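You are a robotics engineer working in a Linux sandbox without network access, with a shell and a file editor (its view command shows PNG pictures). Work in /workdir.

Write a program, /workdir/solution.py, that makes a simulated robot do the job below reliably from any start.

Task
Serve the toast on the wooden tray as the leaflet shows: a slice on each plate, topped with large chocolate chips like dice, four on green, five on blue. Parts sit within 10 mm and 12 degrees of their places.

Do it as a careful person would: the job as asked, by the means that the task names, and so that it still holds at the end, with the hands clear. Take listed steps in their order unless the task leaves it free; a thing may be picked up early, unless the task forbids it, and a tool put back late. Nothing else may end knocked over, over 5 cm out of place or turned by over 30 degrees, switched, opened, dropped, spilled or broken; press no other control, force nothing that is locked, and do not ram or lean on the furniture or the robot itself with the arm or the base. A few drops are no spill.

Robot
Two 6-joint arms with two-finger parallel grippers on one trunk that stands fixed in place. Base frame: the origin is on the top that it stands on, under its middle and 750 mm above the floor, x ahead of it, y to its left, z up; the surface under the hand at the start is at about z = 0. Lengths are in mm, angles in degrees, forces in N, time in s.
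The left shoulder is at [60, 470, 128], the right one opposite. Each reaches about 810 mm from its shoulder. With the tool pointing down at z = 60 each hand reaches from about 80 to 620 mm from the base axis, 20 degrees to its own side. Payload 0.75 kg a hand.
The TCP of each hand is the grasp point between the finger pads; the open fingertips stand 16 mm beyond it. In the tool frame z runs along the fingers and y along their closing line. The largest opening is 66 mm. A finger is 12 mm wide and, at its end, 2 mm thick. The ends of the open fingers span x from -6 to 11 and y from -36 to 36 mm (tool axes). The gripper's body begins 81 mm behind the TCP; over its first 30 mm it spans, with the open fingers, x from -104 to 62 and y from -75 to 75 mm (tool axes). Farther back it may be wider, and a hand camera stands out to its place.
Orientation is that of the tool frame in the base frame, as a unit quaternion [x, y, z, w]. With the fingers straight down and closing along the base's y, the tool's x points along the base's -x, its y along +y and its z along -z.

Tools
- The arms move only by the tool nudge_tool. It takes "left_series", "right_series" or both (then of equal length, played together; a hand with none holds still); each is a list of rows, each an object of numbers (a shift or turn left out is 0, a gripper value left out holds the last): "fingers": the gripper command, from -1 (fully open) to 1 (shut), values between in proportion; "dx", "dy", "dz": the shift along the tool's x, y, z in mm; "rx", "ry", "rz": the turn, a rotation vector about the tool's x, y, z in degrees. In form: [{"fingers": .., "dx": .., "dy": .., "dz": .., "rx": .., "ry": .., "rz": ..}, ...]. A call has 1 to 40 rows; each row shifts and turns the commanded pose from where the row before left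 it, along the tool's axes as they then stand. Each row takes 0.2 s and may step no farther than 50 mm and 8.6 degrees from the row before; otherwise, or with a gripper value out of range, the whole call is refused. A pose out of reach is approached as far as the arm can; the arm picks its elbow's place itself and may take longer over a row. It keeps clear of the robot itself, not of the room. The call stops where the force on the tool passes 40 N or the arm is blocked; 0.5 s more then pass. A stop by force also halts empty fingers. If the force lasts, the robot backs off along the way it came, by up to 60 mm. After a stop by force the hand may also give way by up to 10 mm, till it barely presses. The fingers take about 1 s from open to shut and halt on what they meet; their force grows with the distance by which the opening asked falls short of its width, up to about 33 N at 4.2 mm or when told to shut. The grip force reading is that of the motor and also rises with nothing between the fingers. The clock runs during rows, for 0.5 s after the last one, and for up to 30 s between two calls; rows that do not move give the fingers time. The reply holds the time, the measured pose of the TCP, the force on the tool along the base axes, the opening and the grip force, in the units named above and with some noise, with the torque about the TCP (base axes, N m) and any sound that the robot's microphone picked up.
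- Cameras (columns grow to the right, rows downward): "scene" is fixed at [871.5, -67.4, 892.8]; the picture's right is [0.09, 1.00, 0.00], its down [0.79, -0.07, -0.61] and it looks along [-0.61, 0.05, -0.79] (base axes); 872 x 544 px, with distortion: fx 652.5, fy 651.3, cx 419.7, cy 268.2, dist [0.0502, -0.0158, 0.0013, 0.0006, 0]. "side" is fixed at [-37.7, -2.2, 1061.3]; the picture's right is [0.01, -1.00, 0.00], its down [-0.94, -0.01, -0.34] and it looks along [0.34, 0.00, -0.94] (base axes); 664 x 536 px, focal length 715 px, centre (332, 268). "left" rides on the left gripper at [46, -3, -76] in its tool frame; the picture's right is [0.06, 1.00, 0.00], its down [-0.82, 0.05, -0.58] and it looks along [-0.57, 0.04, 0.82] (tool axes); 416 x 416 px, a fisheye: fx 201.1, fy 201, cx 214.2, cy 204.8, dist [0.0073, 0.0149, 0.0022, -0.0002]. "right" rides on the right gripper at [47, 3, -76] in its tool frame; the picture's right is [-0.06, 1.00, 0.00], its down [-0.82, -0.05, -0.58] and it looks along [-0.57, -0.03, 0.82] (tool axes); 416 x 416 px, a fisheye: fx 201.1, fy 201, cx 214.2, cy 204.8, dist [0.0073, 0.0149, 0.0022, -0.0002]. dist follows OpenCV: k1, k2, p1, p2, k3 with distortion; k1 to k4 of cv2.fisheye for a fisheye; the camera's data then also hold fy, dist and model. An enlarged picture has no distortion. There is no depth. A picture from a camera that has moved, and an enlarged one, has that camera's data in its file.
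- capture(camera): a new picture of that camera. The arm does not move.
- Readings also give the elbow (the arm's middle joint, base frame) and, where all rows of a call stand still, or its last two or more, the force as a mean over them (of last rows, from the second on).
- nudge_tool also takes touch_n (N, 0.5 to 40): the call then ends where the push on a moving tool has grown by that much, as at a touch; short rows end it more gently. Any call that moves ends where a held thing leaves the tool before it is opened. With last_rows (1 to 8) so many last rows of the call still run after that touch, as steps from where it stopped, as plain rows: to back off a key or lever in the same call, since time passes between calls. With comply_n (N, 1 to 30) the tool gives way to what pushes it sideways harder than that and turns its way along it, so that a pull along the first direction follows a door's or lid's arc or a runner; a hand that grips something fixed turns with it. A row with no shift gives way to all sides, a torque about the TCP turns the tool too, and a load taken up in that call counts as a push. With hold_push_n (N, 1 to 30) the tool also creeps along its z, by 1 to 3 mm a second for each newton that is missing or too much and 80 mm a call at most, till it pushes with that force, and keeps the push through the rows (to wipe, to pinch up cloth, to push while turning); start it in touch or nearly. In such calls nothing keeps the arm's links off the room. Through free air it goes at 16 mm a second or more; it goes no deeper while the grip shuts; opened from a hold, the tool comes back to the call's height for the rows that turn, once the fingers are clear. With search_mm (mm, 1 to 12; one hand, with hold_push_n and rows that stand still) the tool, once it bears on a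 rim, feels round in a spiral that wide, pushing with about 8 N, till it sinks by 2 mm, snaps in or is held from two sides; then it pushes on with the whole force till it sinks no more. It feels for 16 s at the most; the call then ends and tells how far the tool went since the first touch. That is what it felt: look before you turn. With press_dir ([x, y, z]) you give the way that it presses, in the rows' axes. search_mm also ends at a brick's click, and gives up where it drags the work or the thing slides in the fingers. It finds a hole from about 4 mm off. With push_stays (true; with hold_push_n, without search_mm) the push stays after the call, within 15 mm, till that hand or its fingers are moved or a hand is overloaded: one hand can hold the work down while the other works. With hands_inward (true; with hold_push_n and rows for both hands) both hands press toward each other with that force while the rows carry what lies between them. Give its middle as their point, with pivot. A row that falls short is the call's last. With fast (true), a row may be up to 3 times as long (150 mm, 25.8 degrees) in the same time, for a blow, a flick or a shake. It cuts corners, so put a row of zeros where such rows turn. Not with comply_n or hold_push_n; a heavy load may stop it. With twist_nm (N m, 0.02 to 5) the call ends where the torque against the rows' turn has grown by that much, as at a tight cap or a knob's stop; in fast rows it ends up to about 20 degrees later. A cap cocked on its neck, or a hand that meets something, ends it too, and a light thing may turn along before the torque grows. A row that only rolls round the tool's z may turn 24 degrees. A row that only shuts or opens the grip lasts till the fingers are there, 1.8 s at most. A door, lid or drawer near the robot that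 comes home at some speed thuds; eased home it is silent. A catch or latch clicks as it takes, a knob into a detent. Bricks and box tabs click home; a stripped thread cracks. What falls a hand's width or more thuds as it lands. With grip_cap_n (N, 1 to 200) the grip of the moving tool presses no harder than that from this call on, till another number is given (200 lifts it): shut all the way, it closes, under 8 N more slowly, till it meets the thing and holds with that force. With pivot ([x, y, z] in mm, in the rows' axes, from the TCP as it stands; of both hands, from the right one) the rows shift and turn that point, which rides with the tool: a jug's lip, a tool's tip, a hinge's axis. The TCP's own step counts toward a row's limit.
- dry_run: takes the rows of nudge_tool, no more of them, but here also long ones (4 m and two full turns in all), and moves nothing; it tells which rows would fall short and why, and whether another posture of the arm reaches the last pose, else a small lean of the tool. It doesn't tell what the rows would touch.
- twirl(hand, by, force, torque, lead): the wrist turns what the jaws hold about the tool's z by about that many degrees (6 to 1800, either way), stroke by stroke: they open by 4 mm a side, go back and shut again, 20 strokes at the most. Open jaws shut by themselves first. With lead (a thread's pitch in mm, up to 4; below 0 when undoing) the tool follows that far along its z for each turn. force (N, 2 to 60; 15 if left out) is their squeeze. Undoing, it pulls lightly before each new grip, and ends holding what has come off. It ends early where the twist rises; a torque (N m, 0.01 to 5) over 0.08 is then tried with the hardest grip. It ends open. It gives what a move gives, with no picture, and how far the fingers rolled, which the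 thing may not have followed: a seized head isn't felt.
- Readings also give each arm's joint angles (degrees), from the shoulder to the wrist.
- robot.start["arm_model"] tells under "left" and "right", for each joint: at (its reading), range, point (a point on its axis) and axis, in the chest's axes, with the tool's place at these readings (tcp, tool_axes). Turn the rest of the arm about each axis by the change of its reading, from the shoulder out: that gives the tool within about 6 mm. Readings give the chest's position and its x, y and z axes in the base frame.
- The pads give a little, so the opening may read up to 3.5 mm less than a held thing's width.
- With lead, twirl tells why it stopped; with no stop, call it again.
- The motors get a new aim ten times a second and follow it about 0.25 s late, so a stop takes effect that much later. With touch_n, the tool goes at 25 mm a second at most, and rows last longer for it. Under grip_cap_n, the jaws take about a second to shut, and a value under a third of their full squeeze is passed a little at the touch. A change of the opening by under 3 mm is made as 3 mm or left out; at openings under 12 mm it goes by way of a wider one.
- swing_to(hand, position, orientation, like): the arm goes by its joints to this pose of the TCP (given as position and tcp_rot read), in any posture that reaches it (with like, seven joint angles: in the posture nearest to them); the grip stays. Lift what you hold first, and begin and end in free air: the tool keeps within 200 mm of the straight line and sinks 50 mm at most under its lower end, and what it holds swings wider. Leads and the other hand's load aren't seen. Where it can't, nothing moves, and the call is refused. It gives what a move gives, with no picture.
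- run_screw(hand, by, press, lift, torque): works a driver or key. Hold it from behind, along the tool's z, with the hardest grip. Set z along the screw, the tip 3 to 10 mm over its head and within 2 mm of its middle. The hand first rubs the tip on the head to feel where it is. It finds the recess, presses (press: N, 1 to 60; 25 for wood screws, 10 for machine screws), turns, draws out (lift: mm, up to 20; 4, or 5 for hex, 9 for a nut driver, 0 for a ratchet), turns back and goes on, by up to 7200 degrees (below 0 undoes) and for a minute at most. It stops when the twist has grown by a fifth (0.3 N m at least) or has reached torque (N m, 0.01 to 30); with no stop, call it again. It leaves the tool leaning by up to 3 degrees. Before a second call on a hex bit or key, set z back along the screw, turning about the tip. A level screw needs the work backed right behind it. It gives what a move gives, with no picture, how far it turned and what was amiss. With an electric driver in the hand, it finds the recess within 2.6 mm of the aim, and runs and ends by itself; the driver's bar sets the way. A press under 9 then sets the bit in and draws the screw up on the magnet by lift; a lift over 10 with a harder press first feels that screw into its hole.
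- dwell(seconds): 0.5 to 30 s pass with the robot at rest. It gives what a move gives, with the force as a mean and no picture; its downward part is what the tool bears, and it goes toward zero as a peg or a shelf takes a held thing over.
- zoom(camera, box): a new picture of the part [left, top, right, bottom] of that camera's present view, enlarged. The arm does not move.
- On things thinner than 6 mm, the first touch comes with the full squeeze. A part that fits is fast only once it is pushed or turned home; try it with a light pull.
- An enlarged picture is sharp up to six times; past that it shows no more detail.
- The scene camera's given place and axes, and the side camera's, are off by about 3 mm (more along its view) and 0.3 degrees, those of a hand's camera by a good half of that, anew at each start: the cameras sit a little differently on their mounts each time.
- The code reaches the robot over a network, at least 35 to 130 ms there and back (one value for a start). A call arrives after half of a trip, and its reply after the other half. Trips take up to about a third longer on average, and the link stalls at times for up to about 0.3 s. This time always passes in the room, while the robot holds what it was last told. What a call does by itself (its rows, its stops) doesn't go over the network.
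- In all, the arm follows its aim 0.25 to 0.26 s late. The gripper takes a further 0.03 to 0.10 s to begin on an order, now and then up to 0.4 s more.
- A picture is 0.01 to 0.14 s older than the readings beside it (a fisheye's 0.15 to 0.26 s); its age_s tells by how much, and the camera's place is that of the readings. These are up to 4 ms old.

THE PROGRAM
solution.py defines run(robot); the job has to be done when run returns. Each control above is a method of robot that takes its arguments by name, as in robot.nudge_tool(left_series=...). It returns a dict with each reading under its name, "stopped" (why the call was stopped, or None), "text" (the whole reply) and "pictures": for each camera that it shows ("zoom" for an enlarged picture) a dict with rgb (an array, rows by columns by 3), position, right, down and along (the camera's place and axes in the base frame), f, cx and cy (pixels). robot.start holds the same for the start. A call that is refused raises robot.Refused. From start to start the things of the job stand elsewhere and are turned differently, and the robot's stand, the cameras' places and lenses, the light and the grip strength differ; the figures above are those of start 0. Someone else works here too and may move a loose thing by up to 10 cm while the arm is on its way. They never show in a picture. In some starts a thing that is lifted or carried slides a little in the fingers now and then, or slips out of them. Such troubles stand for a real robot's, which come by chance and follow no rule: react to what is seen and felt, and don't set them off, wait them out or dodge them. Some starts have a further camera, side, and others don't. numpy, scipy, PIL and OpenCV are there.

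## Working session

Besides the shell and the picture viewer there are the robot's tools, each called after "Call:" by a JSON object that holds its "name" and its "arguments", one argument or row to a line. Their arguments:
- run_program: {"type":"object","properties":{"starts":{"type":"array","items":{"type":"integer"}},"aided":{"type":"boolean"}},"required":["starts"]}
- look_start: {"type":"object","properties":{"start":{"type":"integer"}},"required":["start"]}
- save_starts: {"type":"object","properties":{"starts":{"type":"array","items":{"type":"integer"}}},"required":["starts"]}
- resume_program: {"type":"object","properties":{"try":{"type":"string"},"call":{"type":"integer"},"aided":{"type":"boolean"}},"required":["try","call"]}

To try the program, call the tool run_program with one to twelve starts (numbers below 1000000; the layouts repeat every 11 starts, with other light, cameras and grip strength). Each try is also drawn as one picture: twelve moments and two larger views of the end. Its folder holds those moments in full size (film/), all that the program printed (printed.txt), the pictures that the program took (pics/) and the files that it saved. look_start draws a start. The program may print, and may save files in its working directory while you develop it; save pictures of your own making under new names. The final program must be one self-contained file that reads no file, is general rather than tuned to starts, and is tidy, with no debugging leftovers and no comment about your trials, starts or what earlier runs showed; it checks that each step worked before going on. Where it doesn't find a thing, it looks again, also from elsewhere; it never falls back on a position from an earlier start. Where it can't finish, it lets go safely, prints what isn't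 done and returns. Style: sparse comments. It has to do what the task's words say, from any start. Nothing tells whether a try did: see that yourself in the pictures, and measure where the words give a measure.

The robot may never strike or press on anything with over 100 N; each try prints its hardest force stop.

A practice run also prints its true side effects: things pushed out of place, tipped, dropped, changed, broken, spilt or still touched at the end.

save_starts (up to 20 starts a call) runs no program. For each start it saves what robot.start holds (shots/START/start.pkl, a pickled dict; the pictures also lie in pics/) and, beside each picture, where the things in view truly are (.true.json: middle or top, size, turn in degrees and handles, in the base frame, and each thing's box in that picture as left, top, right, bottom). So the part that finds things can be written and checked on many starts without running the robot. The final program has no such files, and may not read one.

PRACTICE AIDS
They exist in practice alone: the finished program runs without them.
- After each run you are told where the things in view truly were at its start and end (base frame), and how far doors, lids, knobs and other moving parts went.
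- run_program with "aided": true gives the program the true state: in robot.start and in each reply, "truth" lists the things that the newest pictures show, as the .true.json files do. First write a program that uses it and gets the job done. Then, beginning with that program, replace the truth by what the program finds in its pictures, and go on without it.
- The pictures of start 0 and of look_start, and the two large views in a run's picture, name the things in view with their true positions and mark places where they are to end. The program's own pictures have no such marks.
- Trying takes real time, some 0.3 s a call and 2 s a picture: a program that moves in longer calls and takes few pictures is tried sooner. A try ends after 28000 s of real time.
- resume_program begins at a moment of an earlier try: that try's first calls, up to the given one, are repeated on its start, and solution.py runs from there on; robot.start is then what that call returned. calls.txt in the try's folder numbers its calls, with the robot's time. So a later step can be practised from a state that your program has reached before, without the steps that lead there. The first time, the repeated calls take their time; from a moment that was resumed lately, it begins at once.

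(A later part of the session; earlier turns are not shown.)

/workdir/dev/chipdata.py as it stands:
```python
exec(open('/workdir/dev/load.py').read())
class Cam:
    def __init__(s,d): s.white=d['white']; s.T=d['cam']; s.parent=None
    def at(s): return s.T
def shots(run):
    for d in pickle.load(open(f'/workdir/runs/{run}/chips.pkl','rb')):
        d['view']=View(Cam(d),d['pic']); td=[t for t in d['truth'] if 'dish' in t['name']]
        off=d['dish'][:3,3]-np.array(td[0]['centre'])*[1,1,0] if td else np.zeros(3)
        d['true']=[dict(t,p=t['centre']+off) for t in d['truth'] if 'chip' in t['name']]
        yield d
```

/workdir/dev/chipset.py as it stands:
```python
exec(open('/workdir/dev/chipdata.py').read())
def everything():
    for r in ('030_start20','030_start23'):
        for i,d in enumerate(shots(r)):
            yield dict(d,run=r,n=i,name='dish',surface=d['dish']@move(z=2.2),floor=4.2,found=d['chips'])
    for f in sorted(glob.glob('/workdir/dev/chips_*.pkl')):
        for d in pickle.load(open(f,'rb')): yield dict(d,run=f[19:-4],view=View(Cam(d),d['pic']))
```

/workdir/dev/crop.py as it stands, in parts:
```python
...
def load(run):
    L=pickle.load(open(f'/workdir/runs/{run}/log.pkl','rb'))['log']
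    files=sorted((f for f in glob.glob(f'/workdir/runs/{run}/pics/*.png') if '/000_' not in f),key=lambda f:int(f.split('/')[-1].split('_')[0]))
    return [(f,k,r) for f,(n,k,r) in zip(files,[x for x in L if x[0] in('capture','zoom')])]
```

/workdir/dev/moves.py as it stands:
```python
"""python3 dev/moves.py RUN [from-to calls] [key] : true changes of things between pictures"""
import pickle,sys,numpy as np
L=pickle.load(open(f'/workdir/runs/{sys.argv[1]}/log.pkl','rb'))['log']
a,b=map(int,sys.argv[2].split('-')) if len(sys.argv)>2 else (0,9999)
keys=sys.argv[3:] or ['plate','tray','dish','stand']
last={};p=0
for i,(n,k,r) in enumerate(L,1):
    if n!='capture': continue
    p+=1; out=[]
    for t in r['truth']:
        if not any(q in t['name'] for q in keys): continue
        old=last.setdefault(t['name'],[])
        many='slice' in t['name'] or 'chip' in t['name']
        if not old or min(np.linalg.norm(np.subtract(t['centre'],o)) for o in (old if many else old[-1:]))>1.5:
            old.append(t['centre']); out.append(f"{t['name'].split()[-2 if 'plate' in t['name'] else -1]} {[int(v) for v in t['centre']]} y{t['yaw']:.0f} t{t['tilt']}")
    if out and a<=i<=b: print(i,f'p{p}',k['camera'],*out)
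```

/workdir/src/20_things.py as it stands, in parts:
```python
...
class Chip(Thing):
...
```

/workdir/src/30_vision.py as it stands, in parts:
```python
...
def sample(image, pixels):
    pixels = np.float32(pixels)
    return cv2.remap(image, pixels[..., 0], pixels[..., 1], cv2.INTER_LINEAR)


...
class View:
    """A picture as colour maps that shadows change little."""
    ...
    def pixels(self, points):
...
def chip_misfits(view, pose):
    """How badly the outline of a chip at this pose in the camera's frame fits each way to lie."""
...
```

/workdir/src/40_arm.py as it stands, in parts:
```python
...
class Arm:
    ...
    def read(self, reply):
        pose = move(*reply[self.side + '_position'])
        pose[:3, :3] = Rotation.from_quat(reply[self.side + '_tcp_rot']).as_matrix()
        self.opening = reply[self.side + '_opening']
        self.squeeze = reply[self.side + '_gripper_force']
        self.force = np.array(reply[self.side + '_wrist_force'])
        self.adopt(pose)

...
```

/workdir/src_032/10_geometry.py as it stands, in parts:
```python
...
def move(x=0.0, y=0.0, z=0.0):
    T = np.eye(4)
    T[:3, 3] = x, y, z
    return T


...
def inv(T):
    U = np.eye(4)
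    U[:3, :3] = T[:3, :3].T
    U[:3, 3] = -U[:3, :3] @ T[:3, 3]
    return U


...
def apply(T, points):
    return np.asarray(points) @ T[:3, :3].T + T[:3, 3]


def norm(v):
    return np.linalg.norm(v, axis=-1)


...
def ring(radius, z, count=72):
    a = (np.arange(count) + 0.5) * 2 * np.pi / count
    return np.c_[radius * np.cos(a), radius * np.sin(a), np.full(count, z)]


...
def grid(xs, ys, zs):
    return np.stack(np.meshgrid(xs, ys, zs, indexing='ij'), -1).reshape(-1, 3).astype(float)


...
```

Call:
{"name": "run_program", "arguments": {
  "starts": [35,36,37,38],
  "aided": true
}}

```text
start 35: the program ran to its end; ended at 792 s after 366 calls; force stops 0; side effects: none; picture: runs/035_start35/film.png
truly, at the start (base frame, mm): wooden tray middle [287.0, 28.0, 9.0], turned 177.0 degrees; green plate middle [172.0, 271.0, 10.0], turned -28.0 degrees; toast slice middle [374.0, 240.0, 67.0], turned -90.0 degrees; large chocolate chip middle [486.0, -421.0, 10.0], turned -115.0 degrees; large chocolate chip middle [526.0, -413.0, 10.0], turned -68.0 degrees; large chocolate chip middle [544.0, -376.0, 10.0], turned -21.0 degrees; large chocolate chip middle [527.0, -339.0, 10.0], turned 26.0 degrees; blue plate middle [150.0, -197.0, 10.0], turned 11.0 degrees; toast slice middle [426.0, 239.0, 67.0], turned -90.0 degrees; large chocolate chip middle [487.0, -329.0, 10.0], turned 73.0 degrees; large chocolate chip middle [455.0, -354.0, 10.0], turned 120.0 degrees; large chocolate chip middle [454.0, -395.0, 10.0], turned 167.0 degrees; large chocolate chip middle [504.0, -390.0, 10.0], turned -146.0 degrees; large chocolate chip middle [489.0, -360.0, 10.0], turned -99.0 degrees; wooden toast stand middle [400.0, 239.0, 28.0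], turned -90.0 degrees; wide yellow dish middle [497.0, -375.0, 16.0], turned -115.0 degrees
truly, at the end (base frame, mm): wooden tray middle [286.0, 28.0, 9.0], turned 177.0 degrees; green plate middle [369.0, 24.0, 15.0], turned -61.0 degrees; toast slice middle [206.0, 26.0, 23.0], turned -1.0 degrees; large chocolate chip middle [342.0, -8.0, 35.0], turned -62.0 degrees; large chocolate chip middle [340.0, 50.0, 35.0], turned -10.0 degrees; large chocolate chip middle [205.0, 30.0, 35.0], turned 40.0 degrees; large chocolate chip middle [228.0, 3.0, 35.0], turned 72.0 degrees; blue plate middle [206.0, 35.0, 15.0], turned 150.0 degrees; toast slice middle [369.0, 18.0, 23.0], turned -1.0 degrees; large chocolate chip middle [180.0, 3.0, 35.0], turned 140.0 degrees; large chocolate chip middle [179.0, 60.0, 34.0], turned 174.0 degrees; large chocolate chip middle [395.0, -8.0, 35.0], turned -120.0 degrees; large chocolate chip middle [391.0, 49.0, 35.0], turned -73.0 degrees; large chocolate chip middle [232.0, 52.0, 35.0], turned -46.0 degrees; wide yellow dish middle [502.0, -379.0, 16.0], turned -114.0 degrees; wooden toast stand middle [400.0, 240.0, 28.0], turned -91.0 degrees
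The toast is served.
END plate 2.1 slice 3.8/3.3 y2 z23 chips 6.6/5.8 t0 | plate 2.9 slice 3.7/6.3 y2 z23 chips 6.1/5.2 t1
calls 366 pics 72 time 791.8

start 36: the program crashed; ended at 1514 s after 759 calls; force stops 0; side effects: none; picture: runs/035_start36/film.png
truly, at the start (base frame, mm): wooden tray middle [260.0, -45.0, 9.0], turned 4.0 degrees; green plate middle [208.0, 301.0, 10.0], turned -27.0 degrees; toast slice middle [404.0, 253.0, 67.0], turned -122.0 degrees; large chocolate chip middle [477.0, -319.0, 10.0], turned -102.0 degrees; large chocolate chip middle [514.0, -302.0, 10.0], turned -55.0 degrees; large chocolate chip middle [524.0, -262.0, 10.0], turned -8.0 degrees; large chocolate chip middle [499.0, -229.0, 10.0], turned 39.0 degrees; blue plate middle [278.0, -294.0, 10.0], turned -94.0 degrees; toast slice middle [448.0, 225.0, 67.0], turned -122.0 degrees; large chocolate chip middle [459.0, -229.0, 10.0], turned 86.0 degrees; large chocolate chip middle [432.0, -260.0, 10.0], turned 133.0 degrees; large chocolate chip middle [441.0, -300.0, 10.0], turned 180.0 degrees; large chocolate chip middle [488.0, -284.0, 10.0], turned -133.0 degrees; large chocolate chip middle [467.0, -258.0, 10.0], turned -86.0 degrees; wooden toast stand middle [426.0, 239.0, 28.0], turned -122.0 degrees; wide yellow dish middle [478.0, -271.0, 16.0], turned -102.0 degrees
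truly, at the end (base frame, mm): wooden tray middle [261.0, -42.0, 9.0], turned 4.0 degrees; green plate middle [178.0, -48.0, 15.0], turned -11.0 degrees; toast slice middle [176.0, -45.0, 23.0], turned -176.0 degrees; large chocolate chip middle [364.0, -7.0, 35.0], turned -85.0 degrees; large chocolate chip middle [338.0, -34.0, 35.0], turned -14.0 degrees; large chocolate chip middle [300.0, 7.0, 24.0], turned -115.0 degrees; large chocolate chip middle [205.0, -75.0, 35.0], turned 87.0 degrees; blue plate middle [343.0, -37.0, 15.0], turned -71.0 degrees; toast slice middle [342.0, -31.0, 23.0], turned -175.0 degrees; large chocolate chip middle [156.0, -75.0, 35.0], turned 129.0 degrees; large chocolate chip middle [152.0, -20.0, 35.0], turned 178.0 degrees; large chocolate chip middle [320.0, -64.0, 35.0], turned -154.0 degrees; large chocolate chip middle [316.0, -9.0, 35.0], turned -104.0 degrees; large chocolate chip middle [198.0, -18.0, 34.0], turned 54.0 degrees; wooden toast stand middle [425.0, 239.0, 28.0], turned -123.0 degrees; wide yellow dish middle [471.0, -270.0, 16.0], turned -103.0 degrees
chip 5 on blue: no spare chip is to be seen; looking again
chip 5 on blue: no spare chip is to be seen; looking again
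chip 5 on blue: no spare chip is to be seen; looking again
chip 5 on blue: no spare chip is to be seen; looking again
chip 5 on blue: no spare chip is to be seen; looking again
Timeout (0:40:00)!
Thread 0x00007f340ced3780 (most recent call first):
  File "solution.py", line 2004 in call
  File "solution.py", line 777 in order
  File "solution.py", line 785 in send
  File "solution.py", line 807 in follow
  File "solution.py", line 1282 in go
  File "solution.py", line 1342 in inspect
  File "solution.py", line 1906 in g
  File "solution.py", line 1351 in examine
  File "solution.py", line 1906 in g
  File "solution.py", line 1671 in check_slices
  File "solution.py", line 1728 in hunt_chips
  File "solution.py", line 1741 in pick_chip
  File "solution.py", line 1783 in set_chip
  File "solution.py", line 1906 in g
  File "solution.py", line 1866 in work
  File "solution.py", line 1879 in serve
  File "solution.py", line 1886 in run
  File "solution.py", line 1968 in run
  File "solution.py", line 2028 in run
  File "<frozen runpy>", line 88 in _run_code
  File "<frozen runpy>", line 203 in _run_module_as_main

start 37: the program ran to its end; ended at 843 s after 450 calls; force stops 0; side effects: none; picture: runs/035_start37/film.png
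truly, at the start (base frame, mm): wooden tray middle [273.0, -42.0, 9.0], turned -170.0 degrees; green plate middle [206.0, 325.0, 10.0], turned -108.0 degrees; toast slice middle [399.0, 173.0, 67.0], turned -104.0 degrees; large chocolate chip middle [471.0, -365.0, 10.0], turned -84.0 degrees; large chocolate chip middle [501.0, -337.0, 10.0], turned -37.0 degrees; large chocolate chip middle [498.0, -297.0, 10.0], turned 10.0 degrees; large chocolate chip middle [464.0, -274.0, 10.0], turned 57.0 degrees; blue plate middle [242.0, -360.0, 10.0], turned -67.0 degrees; toast slice middle [450.0, 161.0, 67.0], turned -104.0 degrees; large chocolate chip middle [425.0, -286.0, 10.0], turned 104.0 degrees; large chocolate chip middle [410.0, -324.0, 10.0], turned 151.0 degrees; large chocolate chip middle [431.0, -359.0, 10.0], turned -162.0 degrees; large chocolate chip middle [471.0, -330.0, 10.0], turned -115.0 degrees; large chocolate chip middle [442.0, -312.0, 10.0], turned -68.0 degrees; wide yellow dish middle [457.0, -320.0, 16.0], turned -84.0 degrees; wooden toast stand middle [424.0, 167.0, 28.0], turned -104.0 degrees
truly, at the end (base frame, mm): wooden tray middle [273.0, -42.0, 9.0], turned -170.0 degrees; green plate middle [195.0, -56.0, 15.0], turned -97.0 degrees; toast slice middle [192.0, -51.0, 23.0], turned -171.0 degrees; large chocolate chip middle [222.0, -77.0, 35.0], turned -24.0 degrees; large chocolate chip middle [329.0, -3.0, 35.0], turned 9.0 degrees; large chocolate chip middle [382.0, -48.0, 35.0], turned 38.0 degrees; large chocolate chip middle [335.0, -59.0, 35.0], turned 98.0 degrees; blue plate middle [355.0, -29.0, 15.0], turned 122.0 degrees; toast slice middle [354.0, -22.0, 23.0], turned -169.0 degrees; large chocolate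 chip middle [372.0, 5.0, 35.0], turned 53.0 degrees; large chocolate chip middle [162.0, -32.0, 35.0], turned -166.0 degrees; large chocolate chip middle [350.0, -32.0, 35.0], turned -120.0 degrees; large chocolate chip middle [173.0, -81.0, 35.0], turned -53.0 degrees; large chocolate chip middle [215.0, -23.0, 35.0], turned -9.0 degrees; wide yellow dish middle [459.0, -315.0, 16.0], turned -85.0 degrees; wooden toast stand middle [424.0, 167.0, 28.0], turned -104.0 degrees
chip 4 on green: the fingers missed the chip; looking again
The toast is served.
END plate 1.8 slice 2.5/3.5 y-1 z23 chips 6.0/3.1 t0 | plate 2.5 slice 3.7/4.4 y1 z23 chips 5.2/8.6 t129
calls 450 pics 83 time 843.1

start 38: the program ran to its end; ended at 1132 s after 557 calls; force stops 0; side effects: none; picture: runs/035_start38/film.png
truly, at the start (base frame, mm): wooden tray middle [269.0, 9.0, 9.0], turned -15.0 degrees; green plate middle [179.0, 287.0, 10.0], turned -48.0 degrees; toast slice middle [413.0, 270.0, 67.0], turned -106.0 degrees; large chocolate chip middle [448.0, -435.0, 10.0], turned -90.0 degrees; large chocolate chip middle [481.0, -411.0, 10.0], turned -43.0 degrees; large chocolate chip middle [482.0, -370.0, 10.0], turned 4.0 degrees; large chocolate chip middle [451.0, -344.0, 10.0], turned 51.0 degrees; blue plate middle [166.0, -261.0, 10.0], turned 12.0 degrees; toast slice middle [463.0, 256.0, 67.0], turned -106.0 degrees; large chocolate chip middle [411.0, -351.0, 10.0], turned 98.0 degrees; large chocolate chip middle [392.0, -387.0, 10.0], turned 145.0 degrees; large chocolate chip middle [408.0, -424.0, 10.0], turned -168.0 degrees; large chocolate chip middle [452.0, -400.0, 10.0], turned -121.0 degrees; large chocolate chip middle [425.0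, -379.0, 10.0], turned -74.0 degrees; wooden toast stand middle [438.0, 263.0, 28.0], turned -106.0 degrees; wide yellow dish middle [439.0, -389.0, 16.0], turned -90.0 degrees
truly, at the end (base frame, mm): wooden tray middle [269.0, 8.0, 9.0], turned -15.0 degrees; green plate middle [190.0, 25.0, 15.0], turned -62.0 degrees; toast slice middle [192.0, 29.0, 23.0], turned 169.0 degrees; large chocolate chip middle [330.0, 17.0, 35.0], turned -69.0 degrees; large chocolate chip middle [348.0, -11.0, 35.0], turned 20.0 degrees; large chocolate chip middle [197.0, 90.0, 25.0], turned -6.0 degrees; large chocolate chip middle [160.0, 76.0, 23.0], turned -151.0 degrees; blue plate middle [348.0, -14.0, 15.0], turned -3.0 degrees; toast slice middle [350.0, -6.0, 23.0], turned -16.0 degrees; large chocolate chip middle [189.0, 111.0, 11.0], turned 43.0 degrees; large chocolate chip middle [173.0, 73.0, 35.0], turned -140.0 degrees; large chocolate chip middle [375.0, 8.0, 35.0], turned -82.0 degrees; large chocolate chip middle [400.0, 127.0, 6.0], turned 72.0 degrees; large chocolate chip middle [177.0, 88.0, 25.0], turned 72.0 degrees; wide yellow dish middle [423.0, -396.0, 16.0], turned -90.0 degrees; wooden toast stand middle [438.0, 263.0, 28.0], turned -106.0 degrees
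STOPPED 385 stopped in row 3 (left hand): the held thing left the tool; the commanded pose is now the measured one
chip 4 on blue: stopped in row 3 (left hand): the held thing left the tool; the commanded pose is now the measured one; looking again
chip 2 on green: the chip is not where it was; looking again
chip 1 on green: the chip is not where it was; looking again
chip 1 on green: the table is not where it should be; looking again
chip 1 on green: the table is not where it should be; looking again
chip 1 on green: the table is not where it should be; looking again
chip 1 on green: the table is not where it should be; looking again
chip 1 on green: the table is not where it should be; looking again
Stopped: no success with: chip 1 on green
Not done: chip 1 on green, chip 2 on green, chip 4 on green, chip 4 on blue, chip 5 on blue
END plate 4.0 slice 2.6/2.0 y4 z23 chips 83.5/86.0 t94 | plate 1.3 slice 4.8/5.5 y-1 z23 chips 37.9/34.6 t1
calls 557 pics 126 time 1131.0
```

```bash
cd /workdir; for s in 35 36 37 38; do echo == $s; cut -c1-190 runs/035_start$s/diag.txt | grep -v "^r op.*chip m0" | head -40; done
```

```text
== 35
l op 6.1/31.1 -> 3.0/31.0 h170 l45 open [ 2.2 -0.6] T [-0.2  0.8] z5-24 y122 t0 [49 p18] green [-2.   0.7  0.5] T [-0.2  0.8] z5-24 y122 t0
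r op 5.5/31.2 -> 3.2/30.9 h-50 l44 open [0.7 1.6] T [ 0.3 -2.8] z5-24 y-27 t0 [86 p26] blue [-0.7 -1.9  0.5] T [-0.7 -2.8] z5-24 y-27 t0
l op 11.5/1.6 -> 11.5/1.4 h180 l53 [114 p32] slice [-2.2  3.4  2.3  1.   0.6  1.5] T [-2.4  2.9] z16-30 y-178 t180
l op 11.7/1.6 -> 11.7/1.1 h-156 l39 [144 p38] slice [-11.4   0.8   2.9   0.9   1.7   9.1] T [-12.   -0.1] z15-32 y-171 t178
[155 p40] slice [-1.3  4.3  3.   2.3  1.   2.5] T [-1.2  3.5] z16-30 y-178 t179
[340 p64] refit rack 0.62->0.80
[343 p65] examine [] true []
[352 p68] refit rack 0.59->0.95
[352 p68] examine [] true []
== 36
[16 p10] refit blue plate 0.79->1.00
l op 4.1/33.2 -> 2.8/32.7 h-130 l45 open [-2.1 -2.4] T [-1.4 -3.3] z5-24 y-15 t0 [58 p18] left misses ['tray']
open [-1.   0.1] T [-0.2 -0.3] z5-24 y-15 t0 [62 p19] green [-0.2 -0.1  0.2] T [-0.2 -0.3] z5-24 y-15 t0
r op 5.5/33.4 -> 3.2/33.4 h140 l45 open [1.9 1.9] T [ 1.1 -0.7] z5-24 y-75 t0 [94 p27] blue [1.4 1.9 0. ] T [ 1.1 -0.7] z5-24 y-75 t0
l op 11.7/1.7 -> 11.7/1.5 h-114 l40 [123 p33] slice [-0.3  6.   1.4  0.3  1.2  0. ] T [-0.7  5. ] z16-30 y179 t179
l op 11.7/1.1 -> 11.7/1.7 h-90 l37 [146 p38] side misses ['green plate']
[156 p39] slice [0.9 6.1 1.9 0.2 0.7 0.9] T [1.6 3.6] z16-30 y-179 t179
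r op 16.1/7.3 -> 16.1/7.7 h71 l0 [201 p45] chip m3.04 [-28.2  -8.6] T [-26.  -10.2] z23-47 y-88 t128
r op 14.5/6.9 -> 14.5/6.0 h-66 l0 [220 p47] chip m4.72 [-47.8   1.9] T [-48.2   2.4] z29-41 y174 t0
r op 14.7/7.1 -> 14.7/7.5 h-139 l0 [242 p49] chip m1.18 [  2.8 -10.1] T [  0. -10.] z22-47 y46 t128
r op 16.6/4.6 -> 16.6/4.6 h151 l0 [324 p59] chip minf [1.2 5.4] T [-38.7  46.2] z14-35 y-119 t91
r op 15.0/6.4 -> 15.0/6.5 h-109 l0 [396 p67] refit rack 0.58->0.76
[396 p67] chip m0.13 [-0.5  2.1] T [0.2 0.7] z29-41 y-89 t0
[430 p74] examine [(array([25., 26.]), 169)] true [(array([25., 26.]), 128)]
[439 p77] examine [] true []
[496 p105] examine [(array([25., 26.]), 169)] true [(array([25., 26.]), 128)]
[502 p107] refit rack 0.53->0.90
[505 p108] examine [] true []
[520 p117] refit rack 0.77->0.89
[556 p134] refit rack 0.52->0.84
[562 p136] examine [(array([25., 25.]), 169)] true [(array([25., 25.]), 128)]
[571 p139] examine [] true []
[628 p167] examine [(array([25., 26.]), 169)] true [(array([25., 26.]), 128)]
[637 p170] refit rack 0.60->0.76
[637 p170] examine [] true []
[678 p191] refit rack 0.77->0.90
[688 p196] refit rack 0.54->0.88
[694 p198] examine [(array([25., 26.]), 169)] true [(array([25., 26.]), 128)]
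[703 p201] examine [] true []
[754 p227] refit rack 0.53->0.84
== 37
l op 5.7/25.5 -> 3.3/24.9 h-131 l45 open [ 0.6 -2. ] T [ 1.8 -0.2] z5-24 y-107 t0 [50 p18] green [ 0.1 -1.7  0.3] T [ 1.8 -0.2] z5-24 y-107 t0
r op 4.5/25.0 -> 3.0/24.2 h121 l44 [82 p25] right misses ['tray']
open [0.7 1.8] T [0.4 0.9] z5-24 y111 t0 [86 p26] blue [ 0.4  1.6 -0.2] T [0.4 0.9] z5-24 y111 t0
l op 11.7/1.4 -> 11.7/1.6 h-114 l40 [116 p32] slice [ 0.7  4.5  1.6  0.7  0.8 -1.5] T [2.  4.1] z16-30 y179 t179
l op 12.0/1.2 -> 12.0/1.0 h-110 l47 [147 p38] slice [-0.6  6.7  2.7  1.1  1.1 -0.5] T [0.6 5.2] z16-30 y-180 t179
[159 p40] slice [0.4 4.1 2.2 1.7 1.3 0.5] T [2.2 2.9] z16-30 y-180 t179
r op 15.9/6.0 -> 15.9/5.7 h-8 l0 [204 p46] chip m1.28 [-10.7   7.4] T [-8.9  8. ] z30-41 y-22 t1
r op 16.2/4.1 -> 16.2/4.0 h22 l12 [354 p65] chip m4.32 [-42.2   0.5] T [-27.4 -30.5] z29-41 y-131 t1
[427 p76] examine [] true []
[436 p79] examine [] true [(array([21., 24.]), 129)]
== 38
l op 4.6/23.7 -> 2.9/24.3 h-130 l45 [45 p17] left misses ['tray']
open [-1.8 -1.1] T [-0.5 -1.1] z5-24 y-47 t0 [49 p18] green [-1.6 -1.5  0.5] T [-0.5 -1.1] z5-24 y-47 t0
r op 5.0/24.3 -> 3.0/23.9 h131 l45 [69 p24] right misses ['rack']
open [-0.3  3.2] T [0.2 2.1] z5-24 y12 t0 [86 p26] right misses ['rack']
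open [0.2 0.2] T [0.7 0.2] z5-24 y12 t0 [90 p27] blue [ 0.4 -0.1  0.6] T [ 1.  -0.8] z5-24 y12 t0
l op 11.5/1.6 -> 11.5/2.1 h-111 l47 [119 p33] slice [-1.3  3.7  1.9  2.2  0.4  0.7] T [-1.3  3.2] z16-30 y-179 t179
l op 11.7/1.3 -> 11.7/1.4 h-90 l53 [150 p39] slice [-0.2  5.5  2.7  2.   1.1 -1. ] T [0.9 4.7] z16-31 y-1 t1
r op 16.1/5.7 -> 16.1/5.5 h168 l1 [194 p45] chip m4.71 [-47.6  -1.2] T [-48.7   0.6] z29-41 y-125 t1
r op 15.0/6.1 -> 15.0/5.5 h-91 l0 [284 p55] refit rack 0.59->0.91
[284 p55] chip m0.16 [-1.3  1.7] T [-0.7  1.8] z29-41 y35 t1
r op 16.9/3.7 -> 16.3/6.4 h-125 l0 [302 p57] chip m3.59 [ 22.7 -25.4] T [ 24.2 -24.9] z29-41 y35 t1
[353 p65] examine [] true []
[362 p68] examine [] true []
l op 12.2/5.4 
```

View /workdir/runs/035_start38/film.png

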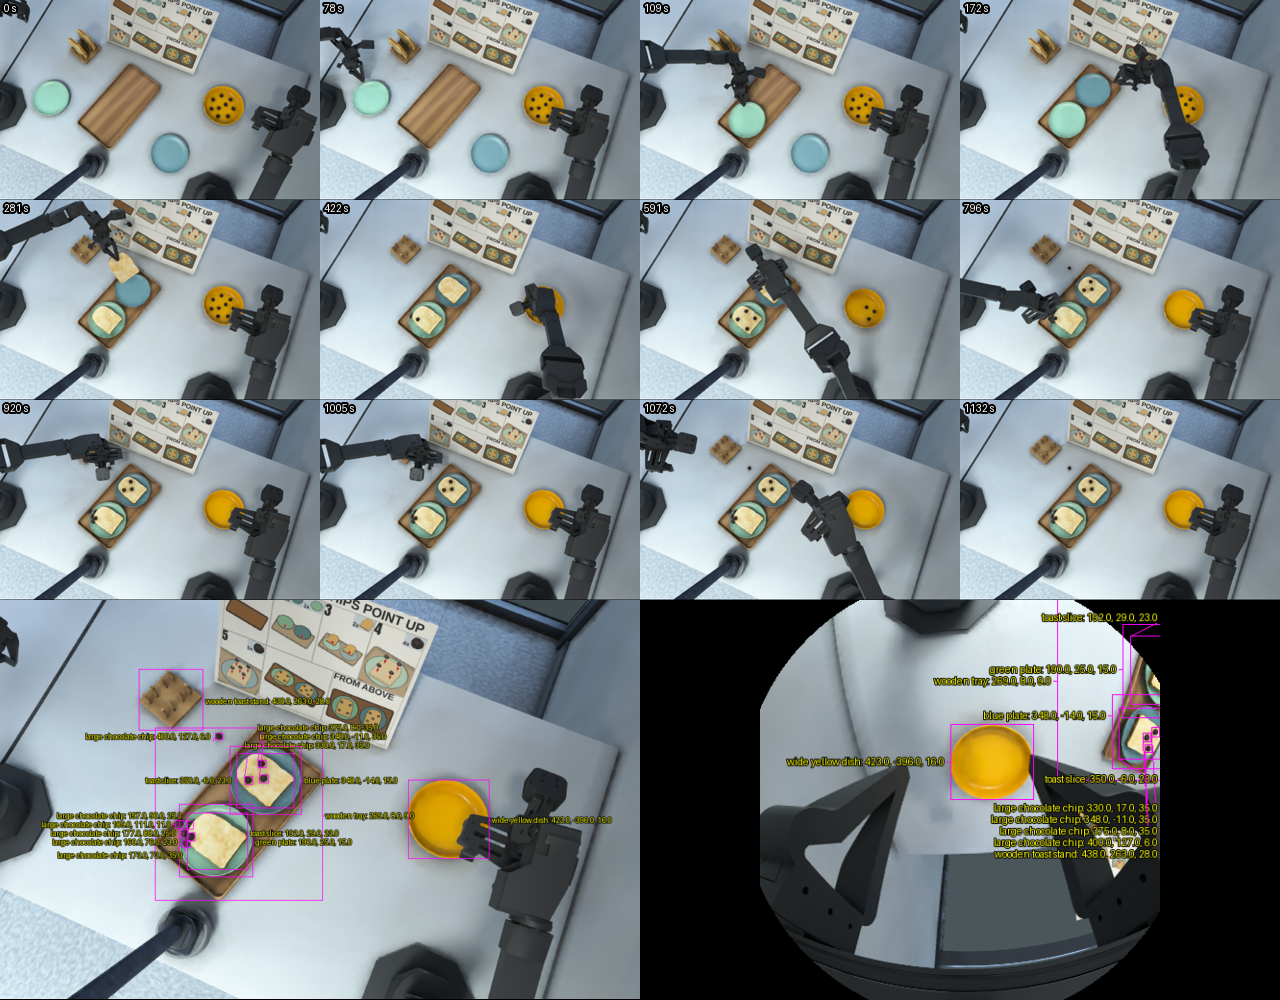

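```bash
cd /workdir; cat dev/calls.py | head -20; python3 dev/calls.py 035_start38 370-390 | cut -c1-200; python3 dev/moves.py 035_start38 180-400 chip plate slice | cut -c1-250 | tail -14
```

```text
import pickle,sys
L=pickle.load(open(f'/workdir/runs/{sys.argv[1]}/log.pkl','rb'))['log']
a,b=map(int,sys.argv[2].split('-'))
for i in range(a,min(b,len(L))+1):
    n,k,r=L[i-1]
    if n in('capture','zoom') or not isinstance(r,dict): print(i,n,k.get('camera')); continue
    h=k.get('hand') or ('left' if 'left_series' in k else 'right'); rows=k.get(h+'_series',[])
    print(i,h,len(rows),[round(x['fingers'],2) for x in rows if 'fingers' in x],r['time_s'],r[h+'_position'],'F',r[h+'_wrist_force'],'op',r[h+'_opening'],r[h+'_gripper_force'],[round(q) for q in r[h+'_joint angles']],r['stopped'] or '')
    if len(sys.argv)>3: print('   ',r['text'][-300:])
370 left 17 [-1.0] 769.6 [302.7, 440.8, 298.4] F [2.7, -1.1, 2.7] op 66.0 0.0 [7, -20, 0, 97, 0, 103, 5] 
371 left 40 [0.24] 779.8 [177.4, 100.4, 80.1] F [-1.5, 2.9, 0.3] op 24.9 0.1 [72, 11, 0, 105, 0, 64, 130] 
372 capture left
373 left 4 [] 782.1 [178.0, 99.5, 55.2] F [-1.1, -0.5, 2.1] op 24.9 0.1 [72, 14, 0, 106, 0, 60, 130] 
374 left 2 [] 783.1 [178.8, 99.8, 48.9] F [0.3, -0.6, 1.5] op 24.9 0.1 [72, 14, 0, 107, 0, 58, 130] 
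375 left 2 [] 784.1 [180.4, 98.1, 42.2] F [0.2, 0.0, 5.4] op 24.9 0.1 [72, 15, 0, 107, 1, 57, 129] 
376 left 2 [0.36] 785.1 [180.5, 98.3, 41.4] F [0.4, -0.6, 4.9] op 21.0 0.1 [72, 15, 0, 107, 1, 57, 129] 
377 left 2 [] 786.1 [181.0, 99.4, 36.5] F [0.6, 0.5, 8.8] op 20.8 0.0 [72, 15, 0, 108, 0, 56, 130] 
378 left 2 [] 787.1 [181.0, 99.4, 36.5] F [0.0, 1.0, 7.8] op 20.8 0.1 [72, 15, 0, 108, 0, 56, 130] 
379 left 2 [] 788.1 [180.8, 99.6, 36.5] F [-0.1, -0.1, 7.6] op 21.0 0.0 [72, 15, 0, 108, 0, 56, 130] 
380 left 2 [] 789.1 [180.3, 101.3, 36.9] F [0.8, 0.0, 2.2] op 20.8 0.0 [72, 15, 0, 108, 0, 56, 130] 
381 left 2 [1.0] 790.8 [179.6, 101.2, 36.8] F [0.8, -1.3, 5.7] op 12.2 5.5 [72, 15, 0, 108, 0, 57, 130] 
382 left 1 [] 791.5 [179.6, 101.2, 36.8] F [0.6, -0.2, 5.9] op 12.2 5.4 [72, 15, 0, 108, 0, 57, 130] 
383 left 1 [] 792.5 [179.6, 101.2, 36.8] F [1.2, -1.5, 5.3] op 12.2 5.5 [72, 15, 0, 108, 0, 57, 130] 
384 left 1 [] 793.3 [179.6, 101.2, 36.8] F [0.9, -0.6, 6.0] op 12.2 5.4 [72, 15, 0, 108, 0, 57, 130] 
385 left 9 [] 794.8 [178.1, 103.0, 51.5] F [-0.7, 0.2, -0.3] op 0.0 9.7 [72, 14, 0, 107, 0, 59, 130] stopped in row 3 (left hand): the held thing left the tool; the commanded pose is now the measured 
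386 left 1 [] 795.6 [178.1, 103.0, 51.5] F [0.5, 0.3, -0.5] op 0.0 10.0 [72, 14, 0, 107, 0, 59, 130] 
387 left 1 [] 796.4 [178.1, 103.0, 51.5] F [0.3, -0.8, 0.0] op 0.0 9.9 [72, 14, 0, 107, 0, 59, 130] 
388 left 1 [] 797.2 [178.1, 103.0, 51.5] F [0.6, -0.1, -0.4] op 0.0 9.2 [72, 14, 0, 107, 0, 59, 130] 
389 left 2 [0.58] 798.5 [178.1, 103.0, 51.5] F [0.3, -0.7, -0.2] op 13.9 0.0 [72, 14, 0, 107, 0, 59, 130] 
390 left 6 [] 800.3 [177.7, 102.9, 79.2] F [-0.3, -0.3, -2.2] op 13.9 0.1 [72, 12, 0, 104, 0, 65, 131] 
194 p45 right chip [174, 93, 30] y21 t94
214 p47 right chip [445, -438, 10] y-90 t0 chip [478, -413, 10] y-43 t0 chip [479, -372, 10] y4 t0 chip [448, -346, 10] y51 t0 chip [218, 46, 35] y172 t1 chip [406, -427, 10] y-168 t0 chip [449, -402, 10] y-121 t0
234 p49 right chip [442, -440, 10] y-90 t0 chip [474, -415, 10] y-43 t0 chip [476, -375, 10] y4 t0 chip [155, 9, 35] y114 t1 chip [402, -430, 10] y-168 t0 chip [446, -404, 10] y-121 t0
251 p51 right chip [439, -442, 10] y-90 t0 chip [472, -417, 10] y-43 t0 chip [208, -3, 80] y66 t1 chip [400, -431, 10] y-168 t0 chip [443, -406, 10] y-121 t0
258 p52 right chip [206, -1, 35] y66 t1
273 p54 right chip [349, -10, 79] y19 t0
284 p55 right chip [347, -11, 35] y20 t1
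302 p57 right chip [398, -433, 10] y-168 t0 chip [400, 127, 6] y72 t133
323 p59 right chip [330, 17, 35] y-69 t1 chip [394, -431, 10] y-168 t0
341 p61 right chip [375, 8, 35] y-82 t1
399 p74 scene green [190, 25, 15] y-62 t0 slice [192, 29, 23] y169 t180 chip [197, 90, 25] y-6 t94 chip [160, 76, 23] y-151 t138 chip [189, 111, 11] y43 t180 chip [173, 73, 35] y-140 t0 chip [177, 88, 25] y72 t28
```

```bash
cd /workdir; cat > dev/exam.py <<'E'
exec(open('/workdir/dev/load.py').read())
class Cam:
    def __init__(s,d): s.white=d['white']
def groups(pats):
    G=collections.defaultdict(list)
    for f in sorted(sum((glob.glob(f'/workdir/runs/{p}*/exam.pkl') for p in pats),[])):
        for d in pickle.load(open(f,'rb')):
            v=View(Cam(d),d['pic'])
            for c,t in d['chips']:
                if t: G[f.split('/')[-2],d['n'],tuple(t['centre']),t['tilt']].append((v,d['into']@move(*c)))
    return G
def crop(v,pose):
    p=v.pixels(apply(pose,grid(np.arange(-16,16,.33),np.arange(-16,16,.33),[4]))).reshape(97,97,2)
    return np.uint8(255*(cv2.remap(v.lens['rgb'],np.float32(p[...,0]),np.float32(p[...,1]),cv2.INTER_CUBIC)/255)**.7)
if __name__=='__main__':
    G=groups(sys.argv[1:]); S={}
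    for k,g in G.items():
        m=np.sqrt(np.mean([chip_misfits(*a) for a in g],0)); S[k]=(m[0]-m[1:].min(),m[0],len(g))
    up_=sorted((k for k in S if k[3]<30),key=lambda k:-S[k][0]); tp=[k for k in S if k[3]>=30]
    print(len(up_),'up',np.round(100*np.percentile([S[k][0] for k in up_],[0,50,90,100])),'rms',np.round(100*np.percentile([S[k][1] for k in up_],[0,50,90,100])),'views',collections.Counter(S[k][2] for k in S))
    for k in tp+up_[:3]: print(k,np.round(np.array(S[k])*100))
    show=list({k[::2]:k for k in tp}.values())[:6]+up_[:6]
    ims=[np.vstack([crop(*a) for a in (G[k]*3)[:3]]) for k in show]
    cv2.imwrite('/workdir/pics/m.png',np.hstack(ims)[...,::-1])
E
python3 dev/exam.py 035
```

```text
62 up [-43. -17.  -9.  -2.] rms [31. 44. 51. 58.] views Counter({3: 55, 2: 13, 1: 1})
('035_start36', 0, (198.0, -18.0, 34.0), 128) [ 64. 120. 200.]
('035_start36', 2, (198.0, -18.0, 34.0), 128) [ 66. 118. 200.]
('035_start36', 4, (198.0, -18.0, 34.0), 128) [ 65. 121. 200.]
('035_start36', 6, (198.0, -18.0, 34.0), 128) [ 68. 124. 200.]
('035_start36', 8, (198.0, -18.0, 34.0), 128) [ 69. 124. 200.]
('035_start36', 10, (198.0, -18.0, 34.0), 128) [ 81. 140. 100.]
('035_start37', 1, (372.0, 5.0, 35.0), 129) [ 11.  80. 300.]
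('035_start36', 5, (320.0, -64.0, 35.0), 0) [ -2.  50. 300.]
('035_start36', 1, (320.0, -64.0, 35.0), 0) [ -3.  50. 300.]
('035_start38', 1, (348.0, -11.0, 35.0), 1) [ -4.  42. 300.]
```

View /workdir/pics/m.png

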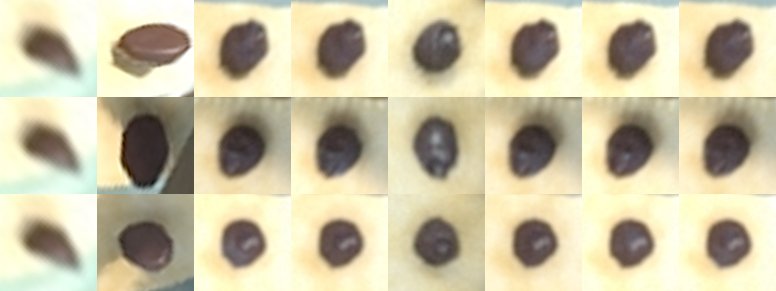

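```bash
cd /workdir; cat > /tmp/x.py <<'E'
__name__='x'; exec(open('/workdir/dev/exam.py').read())
ims=[]
for r,idx in ((36,(0,1,2)),(37,(3,4,5))):
    D=pickle.load(open(f'runs/035_start{r}/exam.pkl','rb'))
    for i in idx:
        d=D[i]; v=View(Cam(d),d['pic']); im=d['pic']['rgb'].copy()
        for c,t in d['chips']: cv2.circle(im,tuple(int(u) for u in v.pixels(apply(d['into'],[c+[0,0,4]]))[0]),16,(255,0,255),1)
        ims.append(im)
cv2.imwrite('pics/m.png',np.vstack([np.hstack(ims[:3]),np.hstack(ims[3:])])[...,::-1])
E
python3 /tmp/x.py
```

```text
(no output)
```

View /workdir/pics/m.png

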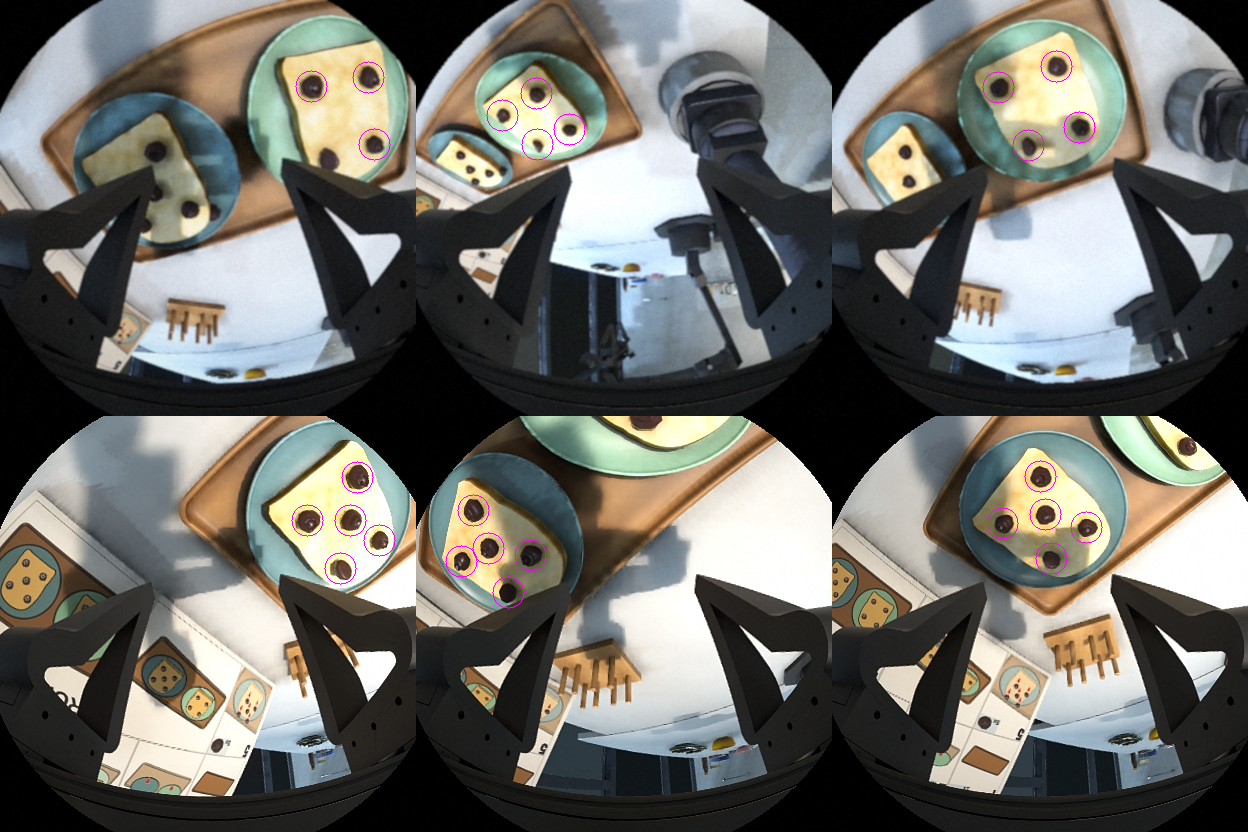

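```bash
cd /workdir; cat > /tmp/x.py <<'E'
__name__='x'; exec(open('/workdir/dev/chipset.py').read()); exec(open('/workdir/dev/exam.py').read())
from scipy.optimize import minimize
G=groups(['035']); G={k:g for k,g in {k[::2]:(k,g) for k,g in reversed(G.items())}.values() if len(g)>1}
H=collections.defaultdict(list)
for d in everything():
    if not d['run'].startswith('030'): break
    for c in d['found']:
        c=np.r_[c[:2],d['floor']]; w=apply(d['surface'],c); t=min(d['true'],key=lambda t:norm((t['p']-w)[:2])); P=inv(d['cam'])@d['surface']@move(*c)
        if d['tag']=='after' and sample(np.float32(d['mask']),d['view'].pixels(apply(P,ring(13,4)))[None]).max()<.5: H[d['run'],0,tuple(t['centre']),t['tilt']].append((d['view'],P))
sp=lambda g:np.array([inv(P)[:2,3]/inv(P)[2,3] for v,P in g]).std(0).max()
for k,g in H.items():
    if len(g)>=3: G[k]=max(itertools.combinations(g,3),key=sp)
K=list(G); tp=np.array([k[3]>30 for k in K]); on=np.array([k[0][:3]=='035' for k in K]); print(len(K),tp.sum(),on.sum())
def costs(p,keys):
    Chip.hulls=[np.vstack([ring(p[0],0,16),ring(p[1],p[2],16),ring(p[3],6,16),[(0,0,p[4])]])]
    return np.array([np.sqrt(np.mean([chip_misfits(*a) for a in G[k]],0)) for k in keys])
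sub=[k for i,k in enumerate(K) if k[3]>30 or i%3==0]; st=np.array([k[3]>30 for k in sub])
def f(p): C=costs(p,sub); return C[~st,0].mean()+C[st,1:].min(1).mean()
def rep(p):
    C=costs(p,K); s=100*(C[:,0]-C[:,1:].min(1))
    print(np.array(p),'slice up',np.percentile(s[~tp&on],[50,90,100]).round(),'dish up',np.percentile(s[~tp&~on],[50,90,100]).round(),'top',s[tp].round(),'rms',C[~tp&on,0].mean().round(2),(100*C[tp,1:].min(1)).round())
rep([7.8,7.8,3,5.8,11])
p=minimize(f,[6,7.8,2.5,5,11],method='Powell',options=dict(xtol=.05,ftol=2e-3)).x; rep(p)
rep([6,8,2.5,5,11]);rep([5,8,2,4.5,11]);rep([7,8,2,5,11])
E
timeout 570 python3 /tmp/x.py
```

```text
49 7 33
[ 7.8  7.8  3.   5.8 11. ] slice up [-21. -10.  -5.] dish up [-4.  6. 17.] top [13. 65. 51. 11. 52. 53. 46.] rms 0.43 [69. 55. 54. 61. 60. 46. 48.]
[7.7 7.3 2.8 5.4 9.3] slice up [-24. -11.  -9.] dish up [-7.  4. 16.] top [10. 72. 44. 11. 50. 61. 42.] rms 0.39 [73. 40. 58. 57. 57. 36. 49.]
[ 6.   8.   2.5  5.  11. ] slice up [-18.  -7.  -0.] dish up [-3.  9. 19.] top [22. 58. 47. 22. 48. 55. 59.] rms 0.6 [80. 60. 57. 60. 61. 53. 55.]
[ 5.   8.   2.   4.5 11. ] slice up [-22. -12.   2.] dish up [-7. 11. 20.] top [22. 50. 46. 24. 46. 57. 57.] rms 0.62 [83. 67. 58. 60. 65. 55. 60.]
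[ 7  8  2  5 11] slice up [-23.  -8.  -5.] dish up [-4.  7. 13.] top [18. 63. 51. 18. 46. 52. 53.] rms 0.51 [76. 58. 55. 58. 63. 52. 52.]
```

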